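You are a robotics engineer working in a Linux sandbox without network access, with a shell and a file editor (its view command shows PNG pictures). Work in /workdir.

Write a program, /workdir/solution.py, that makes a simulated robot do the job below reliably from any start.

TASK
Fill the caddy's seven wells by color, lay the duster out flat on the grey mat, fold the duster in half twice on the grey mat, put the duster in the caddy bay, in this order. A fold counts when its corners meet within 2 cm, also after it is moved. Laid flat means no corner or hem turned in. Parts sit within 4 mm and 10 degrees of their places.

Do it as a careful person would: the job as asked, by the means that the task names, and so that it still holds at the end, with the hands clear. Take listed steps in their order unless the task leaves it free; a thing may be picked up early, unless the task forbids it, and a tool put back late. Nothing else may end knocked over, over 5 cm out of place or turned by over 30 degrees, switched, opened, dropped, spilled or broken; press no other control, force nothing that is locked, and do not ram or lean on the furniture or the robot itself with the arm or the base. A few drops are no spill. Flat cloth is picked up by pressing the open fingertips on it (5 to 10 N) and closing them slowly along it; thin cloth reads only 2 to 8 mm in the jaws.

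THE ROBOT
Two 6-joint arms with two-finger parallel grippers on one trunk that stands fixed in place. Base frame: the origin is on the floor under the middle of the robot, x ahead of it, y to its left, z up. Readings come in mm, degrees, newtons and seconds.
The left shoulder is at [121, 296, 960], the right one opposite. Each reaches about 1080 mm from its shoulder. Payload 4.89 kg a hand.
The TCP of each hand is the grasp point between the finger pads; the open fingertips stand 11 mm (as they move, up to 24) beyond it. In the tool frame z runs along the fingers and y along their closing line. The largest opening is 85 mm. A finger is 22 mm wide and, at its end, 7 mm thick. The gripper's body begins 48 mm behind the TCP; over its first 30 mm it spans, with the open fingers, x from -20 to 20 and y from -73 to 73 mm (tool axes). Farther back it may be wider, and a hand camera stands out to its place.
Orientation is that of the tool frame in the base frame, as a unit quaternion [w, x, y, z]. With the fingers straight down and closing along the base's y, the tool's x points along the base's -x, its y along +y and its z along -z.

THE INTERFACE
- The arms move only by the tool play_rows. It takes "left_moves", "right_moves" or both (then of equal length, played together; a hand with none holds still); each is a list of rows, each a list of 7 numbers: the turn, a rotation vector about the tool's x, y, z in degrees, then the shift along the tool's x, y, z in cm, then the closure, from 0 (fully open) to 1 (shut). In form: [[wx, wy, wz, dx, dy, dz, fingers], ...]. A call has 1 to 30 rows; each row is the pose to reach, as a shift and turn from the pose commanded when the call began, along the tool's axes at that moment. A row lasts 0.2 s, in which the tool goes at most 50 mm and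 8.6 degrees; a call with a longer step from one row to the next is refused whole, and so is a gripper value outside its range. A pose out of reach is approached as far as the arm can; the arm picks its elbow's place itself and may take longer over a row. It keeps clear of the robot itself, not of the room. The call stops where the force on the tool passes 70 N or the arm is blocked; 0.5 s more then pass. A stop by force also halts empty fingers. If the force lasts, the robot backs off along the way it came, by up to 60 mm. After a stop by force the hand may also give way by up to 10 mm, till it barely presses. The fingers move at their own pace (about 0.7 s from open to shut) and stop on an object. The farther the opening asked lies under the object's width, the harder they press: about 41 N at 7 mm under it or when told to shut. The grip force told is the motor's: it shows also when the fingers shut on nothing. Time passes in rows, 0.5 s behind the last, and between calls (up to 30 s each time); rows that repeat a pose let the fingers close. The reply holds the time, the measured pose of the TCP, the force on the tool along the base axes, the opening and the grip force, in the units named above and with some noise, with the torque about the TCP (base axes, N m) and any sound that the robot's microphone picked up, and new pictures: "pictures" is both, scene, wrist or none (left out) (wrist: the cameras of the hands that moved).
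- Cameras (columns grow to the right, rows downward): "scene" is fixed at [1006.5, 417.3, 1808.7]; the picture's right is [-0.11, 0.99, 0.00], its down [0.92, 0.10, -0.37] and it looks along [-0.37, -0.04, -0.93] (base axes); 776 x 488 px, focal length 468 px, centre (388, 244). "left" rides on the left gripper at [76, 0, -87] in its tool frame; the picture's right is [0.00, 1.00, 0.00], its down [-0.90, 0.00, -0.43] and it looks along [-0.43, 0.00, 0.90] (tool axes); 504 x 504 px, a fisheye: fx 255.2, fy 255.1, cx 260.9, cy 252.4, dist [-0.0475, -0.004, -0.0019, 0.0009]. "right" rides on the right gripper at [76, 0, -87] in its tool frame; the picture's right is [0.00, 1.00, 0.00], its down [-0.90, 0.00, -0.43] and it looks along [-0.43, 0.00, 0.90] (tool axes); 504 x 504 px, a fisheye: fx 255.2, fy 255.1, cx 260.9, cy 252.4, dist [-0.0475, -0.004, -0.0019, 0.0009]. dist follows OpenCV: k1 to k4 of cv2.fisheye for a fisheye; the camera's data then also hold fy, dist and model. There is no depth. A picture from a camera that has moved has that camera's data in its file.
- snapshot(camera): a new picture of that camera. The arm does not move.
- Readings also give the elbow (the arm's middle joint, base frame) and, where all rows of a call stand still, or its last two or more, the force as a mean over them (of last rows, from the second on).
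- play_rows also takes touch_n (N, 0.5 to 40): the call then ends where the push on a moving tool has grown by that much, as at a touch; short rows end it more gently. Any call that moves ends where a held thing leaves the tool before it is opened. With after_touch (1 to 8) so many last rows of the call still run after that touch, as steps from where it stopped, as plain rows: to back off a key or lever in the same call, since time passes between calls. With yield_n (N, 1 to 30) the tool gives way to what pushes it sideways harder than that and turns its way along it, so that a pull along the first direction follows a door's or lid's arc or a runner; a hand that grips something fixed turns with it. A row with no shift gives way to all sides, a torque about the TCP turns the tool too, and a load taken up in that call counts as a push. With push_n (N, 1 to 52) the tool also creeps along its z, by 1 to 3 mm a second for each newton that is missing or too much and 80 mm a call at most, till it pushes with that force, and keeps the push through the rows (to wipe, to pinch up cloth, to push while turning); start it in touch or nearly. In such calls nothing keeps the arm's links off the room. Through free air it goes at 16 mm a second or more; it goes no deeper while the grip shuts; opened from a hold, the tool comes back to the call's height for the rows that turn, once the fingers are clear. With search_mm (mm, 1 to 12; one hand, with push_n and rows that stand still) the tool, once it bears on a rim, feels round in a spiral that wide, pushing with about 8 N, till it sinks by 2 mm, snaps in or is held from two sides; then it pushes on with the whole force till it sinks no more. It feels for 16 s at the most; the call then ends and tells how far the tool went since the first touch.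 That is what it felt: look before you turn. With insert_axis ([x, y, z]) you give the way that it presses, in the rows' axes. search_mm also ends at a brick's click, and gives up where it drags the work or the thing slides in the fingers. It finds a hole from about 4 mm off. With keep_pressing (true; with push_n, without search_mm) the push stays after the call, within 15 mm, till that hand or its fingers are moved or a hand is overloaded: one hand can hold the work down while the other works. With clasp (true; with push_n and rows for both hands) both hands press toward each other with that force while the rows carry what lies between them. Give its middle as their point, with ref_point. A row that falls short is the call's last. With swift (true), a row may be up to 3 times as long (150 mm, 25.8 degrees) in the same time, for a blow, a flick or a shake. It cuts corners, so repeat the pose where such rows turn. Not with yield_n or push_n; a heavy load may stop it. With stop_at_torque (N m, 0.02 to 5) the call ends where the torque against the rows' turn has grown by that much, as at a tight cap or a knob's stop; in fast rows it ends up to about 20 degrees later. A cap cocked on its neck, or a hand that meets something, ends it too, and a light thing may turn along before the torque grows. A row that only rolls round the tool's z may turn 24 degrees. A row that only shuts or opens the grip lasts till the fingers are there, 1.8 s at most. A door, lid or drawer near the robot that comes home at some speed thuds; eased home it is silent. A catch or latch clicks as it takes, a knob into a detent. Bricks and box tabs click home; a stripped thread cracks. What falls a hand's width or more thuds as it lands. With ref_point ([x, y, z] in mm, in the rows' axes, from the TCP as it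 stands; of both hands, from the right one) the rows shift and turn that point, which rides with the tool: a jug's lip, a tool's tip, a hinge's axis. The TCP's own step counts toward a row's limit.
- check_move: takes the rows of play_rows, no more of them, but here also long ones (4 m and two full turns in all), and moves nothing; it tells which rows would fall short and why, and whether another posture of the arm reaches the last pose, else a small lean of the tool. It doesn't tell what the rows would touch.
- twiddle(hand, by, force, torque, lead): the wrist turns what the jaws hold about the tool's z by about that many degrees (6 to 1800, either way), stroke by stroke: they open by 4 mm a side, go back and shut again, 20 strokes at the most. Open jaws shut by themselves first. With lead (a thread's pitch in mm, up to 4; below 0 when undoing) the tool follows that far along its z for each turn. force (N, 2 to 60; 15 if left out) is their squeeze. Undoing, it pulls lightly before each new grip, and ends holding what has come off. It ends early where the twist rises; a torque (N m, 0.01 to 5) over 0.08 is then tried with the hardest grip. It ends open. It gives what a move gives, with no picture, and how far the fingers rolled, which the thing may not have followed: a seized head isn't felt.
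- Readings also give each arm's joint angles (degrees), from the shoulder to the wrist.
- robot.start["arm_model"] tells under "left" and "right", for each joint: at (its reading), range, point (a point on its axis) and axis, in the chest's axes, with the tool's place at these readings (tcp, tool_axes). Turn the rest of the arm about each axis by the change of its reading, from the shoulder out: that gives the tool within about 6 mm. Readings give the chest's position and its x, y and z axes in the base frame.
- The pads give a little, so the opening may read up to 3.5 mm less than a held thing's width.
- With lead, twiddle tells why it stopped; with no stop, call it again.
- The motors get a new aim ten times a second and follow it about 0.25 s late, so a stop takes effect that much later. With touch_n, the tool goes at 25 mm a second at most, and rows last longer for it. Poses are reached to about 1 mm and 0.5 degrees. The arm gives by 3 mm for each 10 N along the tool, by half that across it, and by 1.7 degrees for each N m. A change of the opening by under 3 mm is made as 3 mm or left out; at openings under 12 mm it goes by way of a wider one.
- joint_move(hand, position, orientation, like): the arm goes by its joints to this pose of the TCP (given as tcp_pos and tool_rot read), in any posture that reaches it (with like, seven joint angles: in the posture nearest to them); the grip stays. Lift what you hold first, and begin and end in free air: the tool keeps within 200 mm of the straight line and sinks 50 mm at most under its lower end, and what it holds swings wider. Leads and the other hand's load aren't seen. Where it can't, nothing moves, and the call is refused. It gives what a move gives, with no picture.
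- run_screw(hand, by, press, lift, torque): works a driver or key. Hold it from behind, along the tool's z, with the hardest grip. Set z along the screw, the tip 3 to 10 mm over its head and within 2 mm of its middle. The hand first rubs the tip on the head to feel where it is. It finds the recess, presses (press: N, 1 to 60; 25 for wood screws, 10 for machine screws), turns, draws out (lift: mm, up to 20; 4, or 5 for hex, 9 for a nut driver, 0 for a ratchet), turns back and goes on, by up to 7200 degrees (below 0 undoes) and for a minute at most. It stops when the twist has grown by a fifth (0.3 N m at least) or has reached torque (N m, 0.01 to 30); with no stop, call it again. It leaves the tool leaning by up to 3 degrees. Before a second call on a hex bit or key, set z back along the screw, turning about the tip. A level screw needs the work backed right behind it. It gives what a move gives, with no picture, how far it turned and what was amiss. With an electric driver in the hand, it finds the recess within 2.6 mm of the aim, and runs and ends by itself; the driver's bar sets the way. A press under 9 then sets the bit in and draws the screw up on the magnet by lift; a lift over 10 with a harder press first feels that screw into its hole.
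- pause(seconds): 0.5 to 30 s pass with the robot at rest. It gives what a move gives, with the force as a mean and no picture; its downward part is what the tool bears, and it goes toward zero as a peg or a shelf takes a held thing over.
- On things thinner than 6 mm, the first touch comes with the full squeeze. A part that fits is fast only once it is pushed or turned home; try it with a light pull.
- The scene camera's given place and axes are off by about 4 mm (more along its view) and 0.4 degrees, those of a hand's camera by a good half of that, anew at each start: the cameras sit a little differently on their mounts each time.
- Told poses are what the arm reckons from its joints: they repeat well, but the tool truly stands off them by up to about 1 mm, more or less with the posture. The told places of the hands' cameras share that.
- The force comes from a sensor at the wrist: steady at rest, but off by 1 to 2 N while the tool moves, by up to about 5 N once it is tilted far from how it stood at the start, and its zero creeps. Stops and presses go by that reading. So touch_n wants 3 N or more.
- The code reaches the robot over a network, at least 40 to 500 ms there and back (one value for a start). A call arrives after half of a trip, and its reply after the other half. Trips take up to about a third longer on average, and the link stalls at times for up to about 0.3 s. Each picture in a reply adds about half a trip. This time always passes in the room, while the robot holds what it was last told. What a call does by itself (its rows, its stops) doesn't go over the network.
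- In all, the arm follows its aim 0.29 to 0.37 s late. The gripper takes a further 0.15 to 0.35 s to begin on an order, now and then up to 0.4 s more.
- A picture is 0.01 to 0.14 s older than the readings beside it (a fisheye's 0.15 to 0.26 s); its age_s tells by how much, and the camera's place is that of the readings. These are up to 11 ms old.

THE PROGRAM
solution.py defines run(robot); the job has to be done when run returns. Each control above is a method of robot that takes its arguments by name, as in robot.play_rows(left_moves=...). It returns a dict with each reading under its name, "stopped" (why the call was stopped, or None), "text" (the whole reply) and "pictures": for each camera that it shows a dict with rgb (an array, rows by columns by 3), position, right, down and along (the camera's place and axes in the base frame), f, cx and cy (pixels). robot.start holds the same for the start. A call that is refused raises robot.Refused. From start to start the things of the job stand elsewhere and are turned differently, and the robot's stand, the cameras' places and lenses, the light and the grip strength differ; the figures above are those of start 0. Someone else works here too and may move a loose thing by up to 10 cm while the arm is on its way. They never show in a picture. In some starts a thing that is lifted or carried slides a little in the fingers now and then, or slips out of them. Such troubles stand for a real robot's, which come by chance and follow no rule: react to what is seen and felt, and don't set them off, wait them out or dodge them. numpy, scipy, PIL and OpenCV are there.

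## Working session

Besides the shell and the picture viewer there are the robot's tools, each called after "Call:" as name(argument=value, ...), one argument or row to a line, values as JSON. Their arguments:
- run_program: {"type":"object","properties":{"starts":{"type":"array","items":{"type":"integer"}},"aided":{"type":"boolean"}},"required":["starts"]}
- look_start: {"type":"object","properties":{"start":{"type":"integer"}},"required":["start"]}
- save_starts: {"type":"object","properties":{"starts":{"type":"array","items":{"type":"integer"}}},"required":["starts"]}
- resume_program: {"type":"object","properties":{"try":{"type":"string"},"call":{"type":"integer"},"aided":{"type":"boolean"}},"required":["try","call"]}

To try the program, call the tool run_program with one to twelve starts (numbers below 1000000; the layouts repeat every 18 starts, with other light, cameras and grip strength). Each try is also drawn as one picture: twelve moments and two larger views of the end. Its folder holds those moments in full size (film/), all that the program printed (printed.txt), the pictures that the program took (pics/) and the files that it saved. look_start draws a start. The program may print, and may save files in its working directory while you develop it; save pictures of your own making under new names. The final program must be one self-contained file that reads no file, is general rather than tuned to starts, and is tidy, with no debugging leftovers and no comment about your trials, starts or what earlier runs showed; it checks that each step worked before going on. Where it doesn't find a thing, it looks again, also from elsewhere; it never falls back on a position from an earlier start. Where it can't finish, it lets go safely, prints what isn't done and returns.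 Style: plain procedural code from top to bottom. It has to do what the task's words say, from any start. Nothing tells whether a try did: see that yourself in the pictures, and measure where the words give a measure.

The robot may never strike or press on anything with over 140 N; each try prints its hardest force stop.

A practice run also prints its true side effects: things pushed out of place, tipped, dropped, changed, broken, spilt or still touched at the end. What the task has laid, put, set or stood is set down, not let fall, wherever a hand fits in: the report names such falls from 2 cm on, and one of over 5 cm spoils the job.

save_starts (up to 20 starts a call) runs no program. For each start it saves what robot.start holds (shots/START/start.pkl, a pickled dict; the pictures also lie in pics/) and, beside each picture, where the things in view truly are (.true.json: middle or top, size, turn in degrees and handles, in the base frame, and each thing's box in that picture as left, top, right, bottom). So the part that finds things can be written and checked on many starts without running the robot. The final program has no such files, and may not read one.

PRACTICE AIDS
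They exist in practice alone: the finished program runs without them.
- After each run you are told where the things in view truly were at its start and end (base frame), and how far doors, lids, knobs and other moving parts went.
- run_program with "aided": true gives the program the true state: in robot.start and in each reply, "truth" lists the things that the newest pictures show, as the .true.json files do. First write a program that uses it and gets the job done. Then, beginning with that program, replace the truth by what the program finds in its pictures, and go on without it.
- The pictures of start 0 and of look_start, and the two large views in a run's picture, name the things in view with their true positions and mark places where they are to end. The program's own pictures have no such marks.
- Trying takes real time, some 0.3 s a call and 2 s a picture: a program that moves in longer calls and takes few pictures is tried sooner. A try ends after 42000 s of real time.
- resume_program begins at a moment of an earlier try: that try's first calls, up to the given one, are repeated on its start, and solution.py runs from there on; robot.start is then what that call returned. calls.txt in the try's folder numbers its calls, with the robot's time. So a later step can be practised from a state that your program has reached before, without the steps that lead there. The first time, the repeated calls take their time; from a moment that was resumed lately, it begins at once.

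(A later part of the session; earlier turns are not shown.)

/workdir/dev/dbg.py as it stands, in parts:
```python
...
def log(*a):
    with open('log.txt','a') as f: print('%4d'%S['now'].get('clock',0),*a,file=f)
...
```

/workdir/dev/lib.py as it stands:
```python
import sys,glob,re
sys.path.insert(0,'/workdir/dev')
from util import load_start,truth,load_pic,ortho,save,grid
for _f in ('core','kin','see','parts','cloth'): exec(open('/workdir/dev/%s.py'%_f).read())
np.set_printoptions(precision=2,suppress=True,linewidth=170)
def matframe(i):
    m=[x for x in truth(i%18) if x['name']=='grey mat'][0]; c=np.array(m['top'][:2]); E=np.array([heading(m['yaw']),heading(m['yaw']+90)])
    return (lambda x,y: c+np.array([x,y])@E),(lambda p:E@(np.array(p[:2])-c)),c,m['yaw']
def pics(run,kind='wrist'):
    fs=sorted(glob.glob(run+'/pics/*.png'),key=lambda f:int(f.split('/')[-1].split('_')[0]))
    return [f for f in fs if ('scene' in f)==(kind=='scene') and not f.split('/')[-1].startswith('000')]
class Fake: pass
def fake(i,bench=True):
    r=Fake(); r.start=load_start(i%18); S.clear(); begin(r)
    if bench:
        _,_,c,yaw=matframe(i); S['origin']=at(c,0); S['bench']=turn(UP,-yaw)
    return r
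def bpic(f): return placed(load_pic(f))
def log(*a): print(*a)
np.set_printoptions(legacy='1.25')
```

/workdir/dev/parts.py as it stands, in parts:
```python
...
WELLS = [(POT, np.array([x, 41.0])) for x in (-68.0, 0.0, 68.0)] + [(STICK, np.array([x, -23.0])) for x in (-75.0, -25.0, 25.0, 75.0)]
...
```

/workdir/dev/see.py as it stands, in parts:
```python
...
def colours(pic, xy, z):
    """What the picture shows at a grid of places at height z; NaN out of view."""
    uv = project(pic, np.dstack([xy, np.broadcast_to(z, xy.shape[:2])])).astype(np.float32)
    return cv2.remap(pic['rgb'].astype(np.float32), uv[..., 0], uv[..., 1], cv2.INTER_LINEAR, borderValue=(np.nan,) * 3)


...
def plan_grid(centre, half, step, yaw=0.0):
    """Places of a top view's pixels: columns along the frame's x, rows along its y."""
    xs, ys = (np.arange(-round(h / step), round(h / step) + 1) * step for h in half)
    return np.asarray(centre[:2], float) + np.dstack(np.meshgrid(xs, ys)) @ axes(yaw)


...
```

```bash
cd /workdir/dev; cat > lc.sh <<'E'
# lc.sh RUN start [drop]: cloth part of a log
sed -n '/WELLS/,$p' /workdir/runs/$1_start$2/log.txt | sed 's/array//g; s/out of reach, approached as far as the arm can//; s/  */ /g; s/\. / /g; s/\.\]/]/g; s/ pairs [0-9]* all [0-9]* w .*//' | grep -v "parts \[\|${3:-zzzz}" | cut -c1-150
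E
sh lc.sh 096 37 'corner'; sh lc.sh 096 39 'corner\|gathered\|taut'
```

```text
 174 WELLS
 180 TRUE survey (258,-167,-1) (293,-246,-1) (311,-7,-1) (210,-40,0) top 57.0 open 0.32
 180 share 0.29 [(3.1, ([ 305., -242])), (4.6, ([ 350., -215])), (3.7, ([333., -1])), (1.2, ([218., -43]))]
 180 drag [217.63 -42.97] -85.60155863347441
 199 gathered [(8.2, 6.0)] 
 214 TRUE survey (36,-163,3) (193,-159,2) (112,116,1) (-137,4,1) top 41.0 open 0.75
 214 share 0.74 [(2.2, ([ 19., -193])), (1.0, ([ 197., -158])), (0.7, ([116., 114])), (3.0, ([-138., -14]))]
 214 pairs [(3.0, ([ 197., -158]), ([116., 114])), (4.5, ([ 19., -193]), ([ 197., -158])), (4.9, ([116., 114]), ([-138., -14]))]
 240 gathered [(8.5, 10.3), (6.2, 4.3)] 
 249 taut 225.0 [ 0.3 0.4 -0.1] [-0.1 1 -0.2] 2.9 1.9
 278 TRUE survey (-158,107,9) (133,94,14) (127,-195,5) (-161,-181,13) top 15.0 open 0.98
 278 flat? 0.984 [299 296 298 293] [3.6 5.7 3.8 6.3] 5.5
 287 close [291.2 287.4 290.9 286.7]
 287 fold 1 [-159.85 -37.67] [126.94 -49.4 ]
 287 TRUE flat (-158,107,9) (133,94,14) (127,-195,5) (-161,-181,13) top 15.0 open 0.98
 287 plan 0.0 None
 313 gathered [(6.5, 3.1), (7.0, 1.9)] 
 334 TRUE survey (-126,-27,3) (163,-77,15) (170,-77,1) (-121,-30,3) top 16.0 open 0.5
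 334 folded? 0.495 [-1.5 2.6 -5.2 5.8] [ 2.4 10 9.6 0.6] 9.0
 347 close [144.5 294.6 146.8 284.3]
 347 ruck [ -0.81 -188.37] [ 22.51 -44.68]
 358 slid span01 282 span32 294 [ 2 17 -12] [ 14 16 -14] w 30.0 85.2
 372 gathered [(8.4, 4.3)] 
 379 rucked span01 248 span32 254 [ 4 16 -13] [ 10 17 -14] w 30.0 49.9
 388 back span01 269 span32 254 [12 -1 -9] [ -2 8 -14] w 30.0 84.7
 404 close [144.6 266.4 148 282.8]
 404 fold 2 [ -0.64 -184.23] [ 20.37 -39.69]
 404 plan 0.0 {'left': 26.0, 'right': -14.0}
 420 taken span01 225 span32 229 [-3 -9 -4] [ 3 5 -15] w 60.5 4.3
 425 taken span01 214 span32 210 [ 5 -1 1] [ 2 4 -14] w 11.5 4.1
 429 TRUE hanging (-98,-56,50) (-56,-47,45) (-80,-33,43) (-74,-55,44) top 186.0 open 0.08
 445 TRUE survey (22,-49,8) (30,-37,1) (23,-35,6) (22,-53,4) top 20.0 open 0.26
 445 folded? 0.261 [ 0.2 1 4.3 14.1] [10.2 4 6.4 8.6] 7.2
 445 TRUE survey (22,-49,8) (30,-37,1) (23,-35,6) (22,-53,4) top 20.0 open 0.26
 445 share 0.26 [(2.0, ([ 158., -191])), (0.9, ([171., -44])), (0.5, ([ 30., -37])), (1.5, ([ 29., -195]))]
 445 drag [ 29.54 -36.63] -95.3517649030335
 458 gathered [(7.7, 3.6)] 
 472 TRUE survey (-121,17,9) (30,-37,1) (11,-39,1) (-106,9,0) top 49.0 open 0.28
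 472 share 0.26 [(6.0, ([ 36., -182])), (1.0, ([ 79., -34])), (5.5, ([-75., 22])), (3.8, ([-116., 17])), (1.4, ([-105., -100]))]
 472 drag [ 79.37 -34.24] -97.65185834399175
 490 gathered [(7.5, 4.1)] 
 503 TRUE survey (59,35,11) (227,-76,1) (214,-12,7) (53,26,1) top 37.0 open 0.33
 503 share 0.31 [(4.2, ([ 170., -133])), (3.9, ([263., -59])), (2.0, ([67., 37])), (1.2, ([ 15., -93]))]
 503 drag [ 15.13 -92.66] 75.40267922638972
 517 gathered [(8.0, 2.4)] 
 532 TRUE survey (-76,59,8) (146,-19,28) (184,-7,1) (12,64,1) top 41.0 open 0.38
 532 share 0.37 [(1.4, ([ 131., -134])), (3.3, ([186., -4])), (4.1, ([13., 60])), (7.5, ([-72., 58])), (1.7, ([-128., -3]))]
 532 drag [ 130.85 -134 ] 62.34389720822952
 548 gathered [(6.5, 1.9)] 
 563 TRUE survey (-49,15,5) (185,-35,5) (182,13,3) (2,59,1) top 46.0 open 0.33
 563 share 0.31 [(5.3, ([240., -73])), (4.4, ([186., 14])), (3.0, ([ 7., 54])), (1.4, ([-44., -93]))]
 563 drag [-43.63 -93.01] 90.18657094954243
 579 gathered [(6.4, 8.4)] 
 594 TRUE survey (-114,43,6) (144,-53,19) (174,-2,2) (2,60,1) top 35.0 open 0.35
 594 share 0.33 [(2.9, ([ 151., -107])), (3.7, ([177., 1])), (7.2, ([-11., 54])), (4.2, ([-110., 41])), (3.3, ([-126., -5]))]
 594 drag [ 150.85 -107.2 ] 72.1254050200307
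 608 gathered [(8.5, 1.9)] 
 622 TRUE survey (-35,20,13) (220,-68,9) (174,5,1) (3,61,1) top 40.0 open 0.34
 622 share 0.31 [(4.6, ([230., -81])), (4.6, ([175., 8])), (5.3, ([ 7., 56])), (1.0, ([-63., -60]))]
 622 drag [-63.46 -60 ] 67.25791161670004
 638 gathered [(7.3, 8.9)] 
 653 TRUE survey (-82,30,1) (147,-79,11) (171,-5,1) (2,63,1) top 37.0 open 0.35
 653 share 0.33 [(3.9, ([ 147., -123])), (4.7, ([173., -2])), (4.6, ([-11., 57])), (4.4, ([-124., -7]))]
 653 drag [ 146.64 -123.32] 81.7711680895371
 673 gathered [(7.0, 3.6)] 
 687 TRUE survey (-13,24,12) (232,-58,14) (178,-2,1) (-1,61,1) top 42.0 open 0.34
 687 share 0.31 [(5.6, ([244., -72])), (6.2, ([173., 3])), (5.8, ([ 4., 56])), (1.9, ([-52., -67]))]
 687 drag [-52.16 -67.07] 74.40545152742602
 705 gathered [(5.7, 2.4)] 
 719 TRUE survey (-107,30,3) (132,-102,12) (166,-13,3) (-10,61,1) top 33.0 open 0.34
 719 share 0.33 [(3.4, ([ 132., -125])), (6.3, ([168., -9])), (5.5, ([-26., 54])), (7.0, ([-103., 28])), (3.3, ([-132., -12]))]
 719 drag [ 132.22 -125.41] 81.35498392869411
 734 gathered [(7.8, 1.9)] 
 747 TRUE survey (2,12,13) (240,-78,24) (167,-5,1) (-19,54,1) top 44.0 open 0.35
 747 share 0.32 [(3.7, ([225., -94])), (5.6, ([244., -66])), (7.3, ([158., 3])), (4.1, ([-15., 50])), (2.9, ([-46., -66]))]
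 747 drag [-45.91 -65.81] 83.23872990151756
 766 gathered [(7.5, 4.1)] 
 781 TRUE survey (-56,23,1) (144,-96,12) (156,-13,9) (-81,18,1) top 38.0 open 0.31
 781 share 0.3 [(2.6, ([ 158., -113])), (2.1, ([158., -7])), (6.5, ([-128., -13]))]
 781 drag [157.67 -7.24] -82.36983418654681
 795 gathered [(7.2, 1.9)] 
 809 TRUE survey (17,9,26) (202,-74,-1) (196,-19,1) (-50,15,4) top 48.0 open 0.3
 809 share 0.29 [(10.8, ([201., -89])), (4.2, ([246., -56])), (3.9, ([-43., 12])), (4.7, ([-43., -67]))]
 809 drag [-43.07 -66.54] 94.7196649786298
 823 gathered [(7.2, 3.6)] 
 837 TRUE survey (-82,22,11) (148,-94,1) (133,3,1) (-97,4,1) top 33.0 open 0.31
 837 share 0.31 [(3.4, ([ 164., -101])), (4.1, ([150., 30])), (6.2, ([-130., 6])), (5.2, ([-114., -37]))]
 837 drag [ 163.75 -100.65] 87.24448575691203
 852 gathered [(8.0, 7.9)] 
 865 TRUE survey (-10,-28,38) (233,-78,-1) (126,0,3) (-75,-34,1) top 39.0 open 0.35
 865 share 0.32 [(7.5, ([248., -71])), (4.5, ([-68., -35]))]
 865 TRUE survey (-10,-28,38) (233,-78,-1) (126,0,3) (-75,-34,1) top 39.0 open 0.35
 865 share 0.32 [(7.8, ([248., -71])), (4.3, ([-68., -35]))]
 865 TROUBLE the duster does not lie flat
 865 END 1904.3341200351715
 235 WELLS
 241 TRUE survey (234,-157,-1) (282,-238,-1) (335,-22,-1) (206,-68,0) top 48.0 open 0.32
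 241 share 0.3 [(3.8, ([ 291., -240])), (4.9, ([ 347., -210])), (0.9, ([358., -18])), (2.1, ([207., -72]))]
 241 drag [207.41 -72.47] -73.09001154659619
 277 TRUE survey (28,-181,1) (203,-153,1) (129,126,1) (-115,16,1) top 40.0 open 0.79
 277 share 0.78 [(3.5, ([ 8., -201])), (1.1, ([ 199., -156])), (0.7, ([126., 121])), (2.1, ([-134., -14]))]
 277 pairs [(3.1, ([ 199., -156]), ([126., 121])), (4.3, ([126., 121]), ([-134., -14])), (5.8, ([ 8., -201]), ([ 199., -156]))]
 338 TRUE survey (-186,-132,1) (87,-183,2) (146,82,1) (-122,92,1) top 15.0 open 0.9
 338 flat? 0.893 [284 301 258 292] [ 6.4 1.4 18 7.2] 12.6
 338 share 0.89 [(1.0, ([ 85., -185])), (1.8, ([142., 87])), (2.6, ([-156., 103])), (1.8, ([-190., -133]))]
 338 pairs [(4.0, ([ 85., -185]), ([142., 87])), (4.0, ([-190., -133]), ([ 85., -185])), (5.2, ([142., 87]), ([-156., 103]))]
 401 TRUE survey (-132,-196,10) (-131,91,14) (143,101,14) (146,-181,1) top 15.0 open 0.93
 401 flat? 0.918 [283 295 283 281] [11.9 7 2.7 1.2] 8.2
 401 share 0.92 [(2.5, ([ 142., -188])), (3.0, ([138., 99])), (1.2, ([-136., 85])), (0.9, ([-133., -199]))]
 401 pairs [(3.0, ([-136., 85]), ([-133., -199])), (4.6, ([138., 99]), ([-136., 85])), (5.0, ([-133., -199]), ([ 142., -188]))]
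 467 TRUE survey (148,92,6) (-111,81,1) (-140,-208,3) (143,-193,9) top 15.0 open 0.96
 467 flat? 0.948 [296 275 296 297] [13.9 0.5 4.1 5.8] 9.7
 503 TRUE survey (187,53,4) (-105,45,1) (-99,-245,2) (182,-232,8) top 10.0 open 0.99
 503 flat? 0.97 [296 291 295 296] [14.1 2.9 3.8 7.3] 8.7
 503 share 0.97 [(2.5, ([ 188., -230])), (1.7, ([182., 51])), (1.4, ([-103., 41])), (1.5, ([-100., -244]))]
 503 pairs [(3.8, ([-103., 41]), ([-100., -244])), (3.9, ([182., 51]), ([-103., 41])), (4.9, ([-100., -244]), ([ 188., -230]))]
 570 TRUE survey (-155,-200,5) (-138,89,16) (148,89,6) (132,-196,1) top 16.0 open 0.95
 570 flat? 0.942 [285 291 285 295] [12.7 1.4 2.1 2.3] 8.3
 585 TRUE survey (-130,-223,5) (-115,64,16) (175,61,9) (156,-224,-1) top 16.0 open 0.97
 585 flat? 0.948 [285 298 283 295] [11.1 2.7 2.7 3.1] 6.4
 585 share 0.95 [(3.1, ([ 150., -232])), (2.4, ([171., 60])), (0.8, ([-121., 58])), (0.7, ([-129., -223]))]
 585 pairs [(2.4, ([-121., 58]), ([-129., -223])), (3.4, ([171., 60]), ([-121., 58])), (4.9, ([-129., -223]), ([ 150., -232]))]
 644 TRUE survey (-167,-185,4) (-140,96,16) (146,89,4) (125,-199,1) top 16.0 open 0.97
 644 flat? 0.951 [287 294 285 296] [9.4 2.4 2.8 2.1] 5.5
 658 TRUE survey (-140,-213,5) (-116,68,16) (174,59,3) (148,-225,-1) top 16.0 open 0.97
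 658 flat? 0.95 [288 297 281 296] [11.3 2.2 2.2 1.2] 7.4
 658 share 0.95 [(1.9, ([ 140., -235])), (3.0, ([170., 57])), (1.7, ([-122., 65])), (0.8, ([-140., -215]))]
 658 pairs [(3.6, ([-122., 65]), ([-140., -215])), (3.7, ([-140., -215]), ([ 140., -235])), (4.9, ([170., 57]), ([-122., 65]))]
 723 TRUE survey (-137,105,7) (132,124,14) (187,-148,7) (-99,-183,1) top 15.0 open 0.95
 723 flat? 0.939 [279 302 289 287] [ 3.4 21.4 2.3 10 ] 18.2
 723 share 0.94 [(1.7, ([ 184., -148])), (4.2, ([128., 125])), (1.8, ([-141., 100])), (1.9, ([-107., -181]))]
 723 pairs [(4.3, ([-107., -181]), ([ 184., -148])), (4.7, ([-141., 100]), ([-107., -181])), (6.5, ([128., 125]), ([-141., 100]))]
 783 TRUE survey (-173,-176,2) (111,-205,1) (150,83,1) (-130,113,8) top 13.0 open 0.98
 783 flat? 0.972 [298 297 289 293] [10.5 5.7 4.4 2.4] 7.9
 821 TRUE survey (-158,-192,1) (110,-199,1) (165,64,1) (-121,97,10) top 10.0 open 0.99
 821 flat? 0.979 [297 295 291 298] [21.1 4 3.6 2.4] 13.6
 821 share 0.98 [(6.3, ([ 104., -226])), (1.7, ([161., 62])), (2.6, ([-128., 93])), (2.1, ([-158., -194]))]
 821 pairs [(4.9, ([161., 62]), ([-128., 93])), (5.5, ([-128., 93]), ([-158., -194])), (9.7, ([ 104., -226]), ([161., 62]))]
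 882 TRUE survey (-145,-192,2) (135,-187,1) (148,80,1) (-130,89,1) top 15.0 open 0.94
 882 flat? 0.941 [285 300 278 296] [19.3 2.6 3.3 2.5] 13.8
 894 TRUE survey (-132,-205,1) (135,-180,1) (155,79,1) (-126,77,16) top 16.0 open 0.98
 894 flat? 0.967 [296 295 288 299] [23.2 9.5 5.4 2.3] 14.4
 894 share 0.97 [(4.4, ([ 134., -207])), (1.6, ([154., 76])), (2.7, ([-141., 73])), (2.1, ([-132., -206]))]
 894 pairs [(5.0, ([154., 76]), ([-141., 73])), (5.9, ([-141., 73]), ([-132., -206])), (8.1, ([ 134., -207]), ([154., 76]))]
 961 TRUE survey (-186,-133,1) (98,-176,1) (148,90,1) (-119,115,1) top 17.0 open 0.92
 961 flat? 0.922 [289 300 266 298] [13.2 6.2 19.9 2.8] 15.9
 961 share 0.92 [(2.6, ([ 93., -179])), (2.8, ([148., 96])), (4.0, ([-152., 102])), (2.4, ([-186., -135]))]
 961 pairs [(5.9, ([-186., -135]), ([ 93., -179])), (6.9, ([ 93., -179]), ([148., 96])), (7.8, ([148., 96]), ([-152., 102]))]
1027 TROUBLE the duster does not lie flat
1027 END 2138.8563599586487
```

```bash
cd /workdir/dev; for s in 38 42; do echo == $s; sh lc.sh 096 $s 'corner\|gathered\|taut\|pairs \|share \|span01' | cut -c1-125; done
```

```text
== 38
 307 WELLS
 315 TRUE survey (232,-148,-1) (287,-242,-1) (328,-11,-1) (202,-35,0) top 55.0 open 0.36
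 315 drag [207.11 -33.95] -78.78957912398342
 354 TRUE survey (54,-170,2) (220,-138,-1) (115,131,1) (-130,-7,1) top 37.0 open 0.77
 383 SHORT stopped in row 4 (right hand): the held thing left the tool; the comma []
 398 TRUE survey (54,-170,3) (234,-128,-1) (114,130,2) (-123,-12,2) top 33.0 open 0.79
 477 TRUE survey (169,-167,5) (-115,-190,21) (-157,82,13) (130,123,1) top 21.0 open 0.98
 477 flat? 0.971 [294 297 295 292] [ 1.6 5.8 4.3 17.9] 10.8
 517 TRUE survey (169,-167,5) (-121,-198,16) (-160,83,9) (130,123,1) top 16.0 open 0.98
 517 flat? 0.979 [293 299 296 291] [1.7 5.5 0.4 9 ] 6.0
 547 TRUE survey (169,-167,5) (-122,-200,16) (-160,83,9) (130,123,1) top 16.0 open 0.98
 547 flat? 0.979 [293 299 296 291] [1.5 5.7 0.7 7.9] 5.3
 619 TRUE survey (-100,-202,9) (189,-152,1) (141,137,3) (-148,85,10) top 15.0 open 0.97
 619 flat? 0.961 [297 287 296 286] [3 2 0.4 0.5] 3.1
 631 close [281.8 288.7 283.1 288.9]
 631 fold 1 [ -1.91 113.85] [ 44.73 -171.15]
 631 TRUE flat (-100,-202,9) (189,-152,1) (141,137,3) (-148,85,10) top 15.0 open 0.97
 631 plan 0.0 None
 679 TRUE survey (172,-83,5) (166,-69,1) (-124,-24,4) (-120,-30,1) top 16.0 open 0.51
 679 folded? 0.49 [-6.2 0.1 -0.2 3.8] [2.7 9.3 3.9 3 ] 5.2
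 699 close [138.1 293.8 142.8 289.6]
 699 ruck [ 0.35 -190.31] [ 24 -51.86]
 767 close [140.6 287.1 142.9 290.7]
 767 fold 2 [ 0.08 -190.22] [ 26.8 -51 ]
 767 plan 0.0 {'right': 20.0, 'left': -12.0}
 794 TRUE survey (172,-83,5) (137,-54,1) (-118,-24,5) (-114,-28,1) top 20.0 open 0.5
 794 TRUE survey (172,-83,5) (137,-54,1) (-118,-24,5) (-114,-28,1) top 20.0 open 0.5
 868 TRUE survey (-100,-204,19) (12,-96,2) (-152,92,5) (109,-23,1) top 32.0 open 0.41
 868 drag [108.8 -17.68] -131.30128767467855
 900 TRUE survey (28,-216,1) (156,-117,4) (53,141,2) (240,-84,-1) top 29.0 open 0.55
 974 TRUE survey (-65,-183,5) (129,-126,1) (44,158,2) (-184,56,21) top 27.0 open 0.84
1049 TRUE survey (143,-202,1) (-128,-210,17) (-149,75,16) (125,83,15) top 17.0 open 0.97
1049 flat? 0.97 [296 294 298 295] [ 5.1 12.2 10 18.6] 13.5
1092 SHORT [': row 16 (row 16: the arm would meet the other arm; short by 8.0 mm and 1.0 degrees)']
1094 SHORT [' : row 1 (row 1: the arm would meet the other arm; short by 26.0 mm and 0.0 degrees)']
1098 TRUE survey (159,-185,1) (-124,-198,16) (-142,92,9) (136,95,8) top 16.0 open 0.98
1098 flat? 0.981 [294 301 299 293] [ 2.5 19.3 4.2 10.4] 12.1
1135 TRUE survey (201,-143,1) (-80,-157,16) (-101,132,9) (178,136,9) top 16.0 open 0.98
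1135 flat? 0.971 [295 300 298 290] [ 3.1 19 4.5 12.1] 12.8
1202 TRUE survey (150,-205,1) (-111,-202,1) (-142,80,9) (136,81,17) top 17.0 open 0.93
1202 flat? 0.934 [298 298 300 260] [ 4.5 16.3 4.3 5.4] 10.1
1250 TRUE survey (200,-157,1) (-80,-169,10) (-101,121,9) (170,118,1) top 16.0 open 0.95
1250 flat? 0.949 [284 299 300 286] [ 3.2 20.8 4.8 9.2] 14.8
1316 TRUE survey (109,-240,-1) (-126,-206,3) (-136,68,1) (121,43,17) top 25.0 open 0.84
1383 TRUE survey (-94,-203,14) (174,-136,9) (117,149,1) (-153,60,1) top 15.0 open 0.95
1383 flat? 0.95 [295 291 295 283] [10.5 5.9 15.5 0.5] 10.7
1417 TRUE survey (-53,-228,14) (210,-158,4) (152,121,3) (-114,39,1) top 15.0 open 0.94
1417 flat? 0.929 [299 276 297 286] [26 1.9 16.3 2.6] 17.0
1488 TRUE survey (-92,-202,1) (165,-156,10) (129,135,1) (-140,66,1) top 15.0 open 0.96
1488 flat? 0.963 [297 304 296 282] [12.2 4 22.3 8 ] 14.8
1562 TRUE survey (186,-159,1) (-101,-201,7) (-146,87,13) (131,115,14) top 15.0 open 0.99
1562 flat? 0.987 [297 293 299 296] [ 4.7 14.3 1.6 7.1] 10.3
1601 TRUE survey (188,-159,1) (-101,-201,7) (-146,87,13) (136,123,15) top 15.0 open 0.99
1601 flat? 0.99 [298 293 299 296] [ 3.3 10 1.5 6.6] 6.4
1634 TRUE survey (188,-159,1) (-101,-203,6) (-146,87,13) (136,124,15) top 15.0 open 0.99
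1634 flat? 0.991 [298 292 298 298] [ 3.3 10 2.6 6.4] 6.7
1703 TROUBLE the duster does not lie flat
1703 END 2967.463967561722
== 42
 229 WELLS
 235 TRUE survey (213,-156,-1) (263,-226,-1) (314,-14,-1) (190,0,0) top 48.0 open 0.37
 235 drag [203.76 -11.78] -88.03314019244644
 271 TRUE survey (6,-216,0) (213,-129,-1) (135,72,5) (-138,-7,1) top 34.0 open 0.77
 299 SHORT stopped in row 4 (right hand): the held thing left the tool; the comma []
 312 TRUE survey (2,-209,10) (211,-147,0) (137,71,6) (-138,-8,1) top 34.0 open 0.76
 376 TRUE survey (-138,-160,1) (156,-148,1) (148,65,1) (-146,82,1) top 15.0 open 0.88
 440 TRUE survey (-146,94,8) (150,88,11) (148,-201,7) (-146,-203,1) top 12.0 open 1.0
 440 flat? 0.983 [297 295 298 294] [6.1 7.7 1.8 3.2] 4.7
 461 TRUE survey (-102,126,7) (192,87,10) (174,-174,7) (-121,-171,1) top 24.0 open 0.97
 461 flat? 0.94 [282 280 300 295] [6.7 9.9 1.6 6.1] 8.3
 490 TRUE survey (-71,152,7) (222,116,9) (191,-166,7) (-104,-143,1) top 12.0 open 1.0
 490 flat? 0.964 [294 289 297 291] [6.4 6.2 0.8 4.8] 4.7
 560 TRUE survey (146,77,1) (139,-192,11) (-152,-191,5) (-143,77,1) top 14.0 open 0.97
 560 flat? 0.939 [286 290 293 294] [10.2 4.4 10.5 4.4] 9.7
 605 TRUE survey (189,59,1) (177,-235,10) (-109,-229,2) (-108,65,1) top 12.0 open 1.0
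 605 flat? 0.958 [292 295 290 292] [12.3 3.6 3.3 4.4] 11.8
 678 TRUE survey (-132,-189,5) (162,-161,1) (146,106,1) (-139,104,2) top 17.0 open 0.96
 678 flat? 0.935 [279 284 295 297] [4.5 4.5 6.8 3.4] 5.8
 713 TRUE survey (-148,-171,6) (141,-114,1) (45,164,5) (-220,41,1) top 40.0 open 0.89
 779 TRUE survey (-147,93,9) (149,88,13) (148,-200,3) (-145,-203,2) top 14.0 open 0.98
 779 flat? 0.961 [290 295 291 293] [3.3 4.7 3.8 5.7] 3.3
 789 close [291 291.8 290.8 288.4]
 789 fold 1 [-147.02 -55.58] [143.05 -55.52]
 789 TRUE flat (-147,93,9) (149,88,13) (148,-200,3) (-145,-203,2) top 14.0 open 0.98
 789 plan 0.0 None
 830 TRUE survey (-128,-28,10) (166,-73,17) (168,-70,4) (-124,-29,3) top 17.0 open 0.51
 830 folded? 0.473 [-13.3 2 -4 -2.1] [5.9 1.6 6.8 0.6] 5.6
 844 close [142.9 290.9 148 289.9]
 844 ruck [ 0.2 -193.43] [ 20.53 -49.41]
 903 close [146.2 263.6 146.4 286.5]
 903 fold 2 [ 0.53 -187.75] [ 24.58 -43.91]
 903 plan 0.0 {'left': 20.0, 'right': -12.0}
 930 TRUE hanging (-94,-37,55) (-51,-46,47) (-70,-38,44) (-83,-41,47) top 192.0 open 0.06
 948 TRUE survey (32,-32,10) (28,-39,1) (27,-37,2) (28,-39,5) top 16.0 open 0.26
 948 folded? 0.258 [-2.2 2.8 4.3 7.1] [5.2 4.2 8.4 4.7] 4.3
 955 sight_caddy 0.49 [495.12 45.1 ] 0.0
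 975 close [141.5 149.4 154.3 146.9]
 975 stow [[172.0, -187.0], [174.0, -45.0], [25.0, -33.0], [25.0, -187.0]] [ 495.12 -108.9 ] 0.0 True
 975 TRUE packet (32,-32,10) (28,-39,1) (27,-37,2) (28,-39,5) top 16.0 open 0.26
 988 TRUE scooped (35,-32,9) (28,-39,1) (27,-37,2) (28,-39,5) top 17.0 open 0.26
1003 TRUE survey (35,-32,9) (28,-39,1) (27,-37,2) (28,-39,5) top 17.0 open 0.26
1003 END 1939.0046365261078
```

```bash
cd /workdir/dev; for s in 44 45 47; do echo == $s; sh lc.sh 096 $s 'corner\|gathered\|taut\|pairs \|share \|span01' | cut -c1-125 | head -42; done; tail -22 ../runs/096_start40/log.txt | cut -c1-170
```

```text
== 44
 201 WELLS
 209 TRUE survey (239,-185,-1) (297,-239,-1) (313,-22,-1) (235,-26,0) top 49.0 open 0.32
 209 drag [243.95 -29.73] -97.19721353042463
 249 TRUE survey (5,-212,1) (136,-147,19) (128,63,1) (-139,1,1) top 40.0 open 0.62
 323 TRUE survey (168,-138,2) (-117,-202,3) (-176,61,17) (93,113,7) top 23.0 open 0.89
 395 TRUE survey (-95,-200,13) (185,-140,1) (128,143,1) (-153,77,3) top 15.0 open 0.97
 395 flat? 0.958 [293 289 292 295] [3.9 6.9 5.4 2.6] 6.0
 407 close [287.7 287.9 284.7 288.7]
 407 fold 1 [-14.05 120.36] [ 42.3 -162.37]
 407 TRUE flat (-95,-200,13) (185,-140,1) (128,143,1) (-153,77,3) top 15.0 open 0.97
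 407 plan 0.0 None
 456 TRUE survey (174,-82,1) (169,-72,1) (-118,-28,1) (-112,-40,8) top 16.0 open 0.5
 456 folded? 0.483 [-2.7 -0.6 -8.1 0.9] [ 1.7 10 10.9 1.9] 6.9
 475 close [138.9 292.1 141.2 286.8]
 475 ruck [ -1.96 -187.98] [ 23.56 -50.26]
 542 close [139.8 264.6 139.7 281.8]
 542 fold 2 [ -1.13 -185.58] [ 15.88 -47.1 ]
 542 plan 0.0 {'right': 20.0, 'left': -12.0}
 579 TRUE survey (140,-67,1) (128,-60,2) (-105,-29,2) (-96,-34,9) top 30.0 open 0.43
 579 TRUE survey (140,-67,1) (128,-60,2) (-105,-29,2) (-96,-34,9) top 30.0 open 0.43
 579 drag [146.74 -69.42] -97.21088111024217
 617 TRUE survey (141,-62,1) (230,-39,-1) (-51,0,1) (-86,-43,10) top 43.0 open 0.42
 617 drag [ -67.4 -149.26] 100.73136535493117
 653 TRUE survey (123,-62,16) (190,-48,1) (-74,6,1) (-88,-31,5) top 46.0 open 0.36
 653 drag [196.12 -47.95] -126.63365235023181
 687 TRUE survey (141,-65,1) (251,-54,-1) (-13,3,1) (-84,-32,8) top 41.0 open 0.41
 687 drag [-17.34 47.44] -118.51829105508222
 726 TRUE survey (122,-63,6) (185,26,2) (-51,5,1) (-93,-17,7) top 45.0 open 0.39
 726 drag [ 109.92 -142.37] 59.48130913141663
 762 TRUE survey (172,-7,1) (197,1,2) (-7,-47,1) (-36,-81,8) top 41.0 open 0.32
 762 drag [-34.5 -71.81] 30.75941919510165
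 796 TRUE survey (116,-16,1) (128,34,1) (-60,-71,1) (-72,-74,6) top 41.0 open 0.36
 796 drag [ 98.93 -113.44] 76.75514562224173
 832 TRUE survey (171,14,1) (204,23,3) (-40,-81,6) (-24,-106,8) top 41.0 open 0.37
 832 drag [-42.15 -30.68] -83.46776696992983
 859 SHORT stopped in row 10 (left hand): the held thing left the tool; the comma []
 859 LOST [0.0, 30.0]
 869 TRUE survey (172,13,1) (199,27,2) (-52,-89,1) (-25,-105,5) top 37.0 open 0.37
 869 drag [ -34.33 -130.01] 114.15552160724715
 902 TRUE survey (151,-25,1) (176,-22,3) (-65,-78,5) (-76,-18,19) top 38.0 open 0.34
 902 drag [182.68 -23.39] -123.9393965074593
 940 TRUE survey (148,-28,1) (250,-55,0) (-28,-59,6) (-13,3,15) top 40.0 open 0.35
== 45
 192 WELLS
 198 TRUE survey (215,-147,-1) (293,-194,-2) (313,30,-1) (211,8,0) top 56.0 open 0.34
 198 drag [223.74 -0.52] -92.20890113180782
 228 TRUE survey (39,-175,1) (174,-53,1) (12,46,3) (-148,-4,1) top 56.0 open 0.54
 296 TRUE survey (-139,51,5) (135,96,22) (173,-166,11) (-115,-190,1) top 22.0 open 0.9
 296 flat? 0.891 [296 269 299 263] [3.4 3.1 1.6 1.9] 1.6
 363 TRUE survey (-162,-190,1) (125,-197,6) (144,94,5) (-146,99,13) top 16.0 open 1.0
 363 flat? 0.99 [298 294 297 299] [12.6 2.2 8.4 2.3] 8.0
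 389 TRUE survey (-55,-258,-40) (226,-259,-39) (231,-4,0) (-63,-15,13) top 13.0 open 0.86
 454 TRUE survey (-133,8,2) (150,79,1) (151,-151,6) (-147,-156,1) top 15.0 open 0.81
 518 TRUE survey (-150,-197,1) (141,-201,3) (150,93,6) (-143,79,14) top 16.0 open 0.97
 518 flat? 0.955 [287 296 285 297] [5.5 1.9 3.8 2.9] 3.1
 530 TRUE survey (-117,-233,-1) (176,-232,-1) (181,60,6) (-114,42,14) top 15.0 open 0.98
 530 flat? 0.949 [282 298 284 298] [6.8 2 3.8 3.8] 3.9
 598 TRUE survey (-139,49,2) (140,90,17) (174,-161,6) (-122,-191,1) top 18.0 open 0.91
 598 flat? 0.891 [267 296 265 299] [3.7 1.4 6.3 3.2] 4.2
 660 TRUE survey (-154,-190,1) (131,-194,3) (145,95,7) (-149,85,16) top 16.0 open 0.96
 660 flat? 0.956 [285 298 287 298] [9 1.3 5.9 6 ] 7.3
 689 TRUE survey (-112,-233,-1) (171,-232,-1) (179,58,7) (-116,42,15) top 16.0 open 0.98
 689 flat? 0.944 [282 300 282 296] [9.3 1.9 6.1 4.5] 6.2
 750 TRUE survey (-165,-172,1) (123,-184,1) (140,104,10) (-147,96,1) top 15.0 open 0.95
 750 flat? 0.94 [289 290 280 301] [12.6 2 8.1 6.9] 8.9
 779 TRUE survey (-124,-217,0) (162,-218,0) (175,67,6) (-120,70,12) top 14.0 open 0.98
 779 flat? 0.962 [283 297 292 298] [8.3 1.9 2.9 6.3] 5.5
 843 TRUE survey (-133,-173,1) (155,-158,2) (143,104,15) (-136,101,5) top 19.0 open 0.89
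 843 flat? 0.882 [250 295 280 300] [11.9 3.9 8.4 6.6] 8.4
 911 TRUE survey (-143,54,2) (141,87,16) (171,-161,4) (-126,-173,1) top 19.0 open 0.9
 911 flat? 0.884 [267 299 259 301] [ 2.5 0.5 4.4 10.8] 7.8
 980 TRUE survey (-149,65,1) (138,82,20) (156,-166,3) (-142,-170,1) top 21.0 open 0.89
1046 TROUBLE the duster does not lie flat
1046 END 2304.5162653923035
== 47
 171 WELLS
 178 TRUE survey (220,-159,-1) (273,-236,-1) (306,-9,0) (204,-26,0) top 49.0 open 0.37
 178 drag [211.4 -31.25] -89.7886423068907
 212 TRUE survey (78,-136,1) (187,-106,1) (86,36,2) (-132,0,1) top 37.0 open 0.56
 276 TRUE survey (179,-103,5) (-92,-164,15) (-116,49,2) (117,173,1) top 26.0 open 0.9
 276 flat? 0.895 [285 289 290 269] [ 1.5 4.2 9.6 23.1] 19.6
 342 TRUE survey (-102,-200,1) (189,-157,1) (142,128,1) (-146,79,12) top 15.0 open 0.96
 342 flat? 0.948 [293 286 293 286] [2.5 8.7 1.8 2.4] 5.6
 359 TRUE survey (-102,-200,1) (189,-157,1) (141,130,1) (-146,79,12) top 15.0 open 0.96
 359 flat? 0.949 [293 285 293 287] [2.5 6.9 2 2.6] 3.7
 376 TRUE survey (-102,-200,1) (189,-157,1) (141,130,1) (-146,79,12) top 15.0 open 0.96
 376 flat? 0.949 [293 285 293 286] [2.6 6.9 1.9 2.3] 3.6
 387 close [285.3 280.5 286.1 276.5]
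 387 fold 1 [ -0.19 113.35] [ 46.13 -168.57]
 387 TRUE flat (-102,-200,1) (189,-157,1) (141,130,1) (-146,79,12) top 15.0 open 0.96
 387 plan 0.0 None
 431 TRUE survey (172,-80,8) (172,-69,2) (-120,-26,1) (-117,-29,1) top 15.0 open 0.51
 431 folded? 0.499 [-2.4 2.2 -0.9 5 ] [ 2.9 11.1 6.1 2.3] 7.0
 448 close [136.2 294.3 144.4 289.4]
 448 ruck [ 4.35 -191.49] [ 27.21 -53.08]
 511 close [132.9 286.2 143.8 286.2]
 511 fold 2 [ 4.88 -186.62] [ 31.2 -50.8]
 511 plan 0.0 {'right': 20.0, 'left': -12.0}
 537 TRUE survey (172,-81,8) (147,-57,2) (-106,-17,1) (-117,-29,1) top 21.0 open 0.49
 537 TRUE survey (172,-81,8) (147,-57,2) (-106,-17,1) (-117,-29,1) top 21.0 open 0.49
 605 TRUE survey (-112,-204,13) (-82,-183,18) (-136,94,11) (87,2,1) top 32.0 open 0.48
 674 TRUE survey (-127,-202,16) (-125,-192,16) (-182,70,14) (43,-35,18) top 24.0 open 0.54
 740 TRUE survey (-170,-181,9) (9,-203,1) (112,43,1) (-142,75,15) top 35.0 open 0.68
 803 TRUE survey (189,-157,8) (-83,-217,16) (-136,73,15) (127,124,13) top 17.0 open 0.94
 803 flat? 0.939 [285 282 298 291] [4.3 3.7 2.7 7.2] 4.8
 863 TRUE survey (160,-160,8) (-99,-203,9) (-151,83,1) (108,130,3) top 16.0 open 0.92
 863 flat? 0.907 [293 278 296 271] [ 6.1 3.6 11.1 4.4] 9.0
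 926 TRUE survey (-94,-206,10) (186,-143,1) (121,146,1) (-148,80,15) top 16.0 open 0.96
 926 flat? 0.947 [296 282 295 287] [5.6 7.4 3.8 2.8] 5.0
 951 TRUE survey (-94,-206,10) (188,-142,1) (123,148,1) (-148,80,15) top 16.0 open 0.96
 951 flat? 0.952 [288 298 281 295] [3.4 3.9 4.9 3.6] 3.2
 968 TRUE survey (-94,-206,10) (188,-142,1) (123,148,1) (-148,80,15) top 16.0 open 0.96
 968 flat? 0.952 [288 298 281 295] [3.6 4.1 4.4 3.7] 3.1
1033 TRUE survey (141,-211,2) (-85,-201,2) (-91,88,2) (140,86,1) top 17.0 open 0.85
1096 TRUE survey (-99,-203,11) (182,-158,1) (141,137,1) (-144,85,13) top 15.0 open 0.96
1096 flat? 0.956 [285 299 288 292] [3.3 7.5 4.7 0.5] 4.4
1119 TRUE survey (-99,-203,11) (185,-158,1) (142,138,1) (-144,85,13) top 15.0 open 0.97
 143  close [388.95 236.84] 8.6 1.0
 143   colour 4 [ inf  inf  inf 0.78 0.12 0.45 0.98]
 143   seen-true along,left [ 2.3 -0.3]
 154  well [-0.12 -0.27] 9.28 0.83
 160  peck [0. 0.] 726.3 18.7
 167 survey 14 []
 174 survey 43 []
 182 survey 25 []
 190 survey 6 []
 198 survey 10 []
 208 survey 30 []
 216 survey 7 []
 222 survey 14 []
 229 survey 14 []
 236 survey 41 []
 244 survey 25 []
 254 survey 6 []
 263 survey 8 []
 271 survey 30 []
 279 survey 7 []
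 279 TROUBLE 1 of the wells are not filled
 279 END 310.8235023021698
```

```bash
cd /workdir/dev; cat show.py; cat > sv.py <<'E'
# sv.py cols size RUN:start:first:last ... : ortho views of scene pictures
import sys,os
from lib import *
cols,size=int(sys.argv[1]),int(sys.argv[2]); ims=[]
for a in sys.argv[3:]:
    a=[int(v) for v in a.split(':')]+[0,9999]; run='/workdir/runs/%03d_start%d'%(a[0],a[1]); fake(a[1])
    last=None
    for f in pics(run,'scene'):
        n=int(f.split('/')[-1].split('_')[0])
        if not a[2]<=n<=(a[3] if len(a)>4 and a[3] else 9999): continue
        g=plan_grid((10,-25),(245,245),490/size)[::-1]
        im=np.nan_to_num(colours(bpic(f),g,724.)).astype(np.uint8)[:size,:size].copy()
        if last is not None and np.abs(cv2.blur(im,(9,9)).astype(int)-last).max()<14: continue
        last=cv2.blur(im,(9,9)).astype(int)
        cv2.putText(im,'%d:%d'%(a[1],n),(2,14),0,0.5,(255,0,0),1); ims.append(im)
while len(ims)%cols: ims.append(ims[0]*0)
cv2.imwrite('/workdir/my/a.png',np.vstack([np.hstack(ims[i:i+cols]) for i in range(0,len(ims),cols)])[...,::-1]); print(len(ims))
E
python3 sv.py 6 280 96:39:100:9999 96:45:100:300
```

```text
import sys,glob,re
from util import *
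# usage: show.py run matx maty yaw [first last]
def mat_of(run):
    i=int(re.search(r'start(\d+)',run).group(1))%18
    m=[x for x in truth(i) if x['name']=='grey mat'][0]
    return m['top'],m['yaw']
def show(run,a=1,b=999,n=4,size=380,only=None,xr=(-300,400),yr=(-350,350)):
    run=glob.glob(f'/workdir/runs/{int(run):03d}_*')[0] if str(run).isdigit() else run
    c,yaw=mat_of(run); ims=[]
    for f in sorted(glob.glob(run+'/pics/*.png'),key=lambda f:int(f.split('/')[-1].split('_')[0])):
        k=int(f.split('/')[-1].split('_')[0])
        if not a<=k<=b or (only and only not in f): continue
        p=load_pic(f)
        im=ortho(p,c,yaw,xr,yr,724,(xr[1]-xr[0])/size) if 'scene' in f else (p["rgb"][::-1,::-1][130:470,70:410] if p["down"][2]>0.7 else p["rgb"][10:350,90:430])
        im=cv2.resize(im,(size,size),interpolation=cv2.INTER_AREA)
        cv2.putText(im,f.split('/')[-1][:-4],(4,16),0,0.5,(255,0,0),1); ims.append(im)
    save('a.png',grid(ims,n)); print(len(ims))
if __name__=='__main__':
    show(*[int(x) if x.isdigit() else x for x in sys.argv[1:]])
30
```

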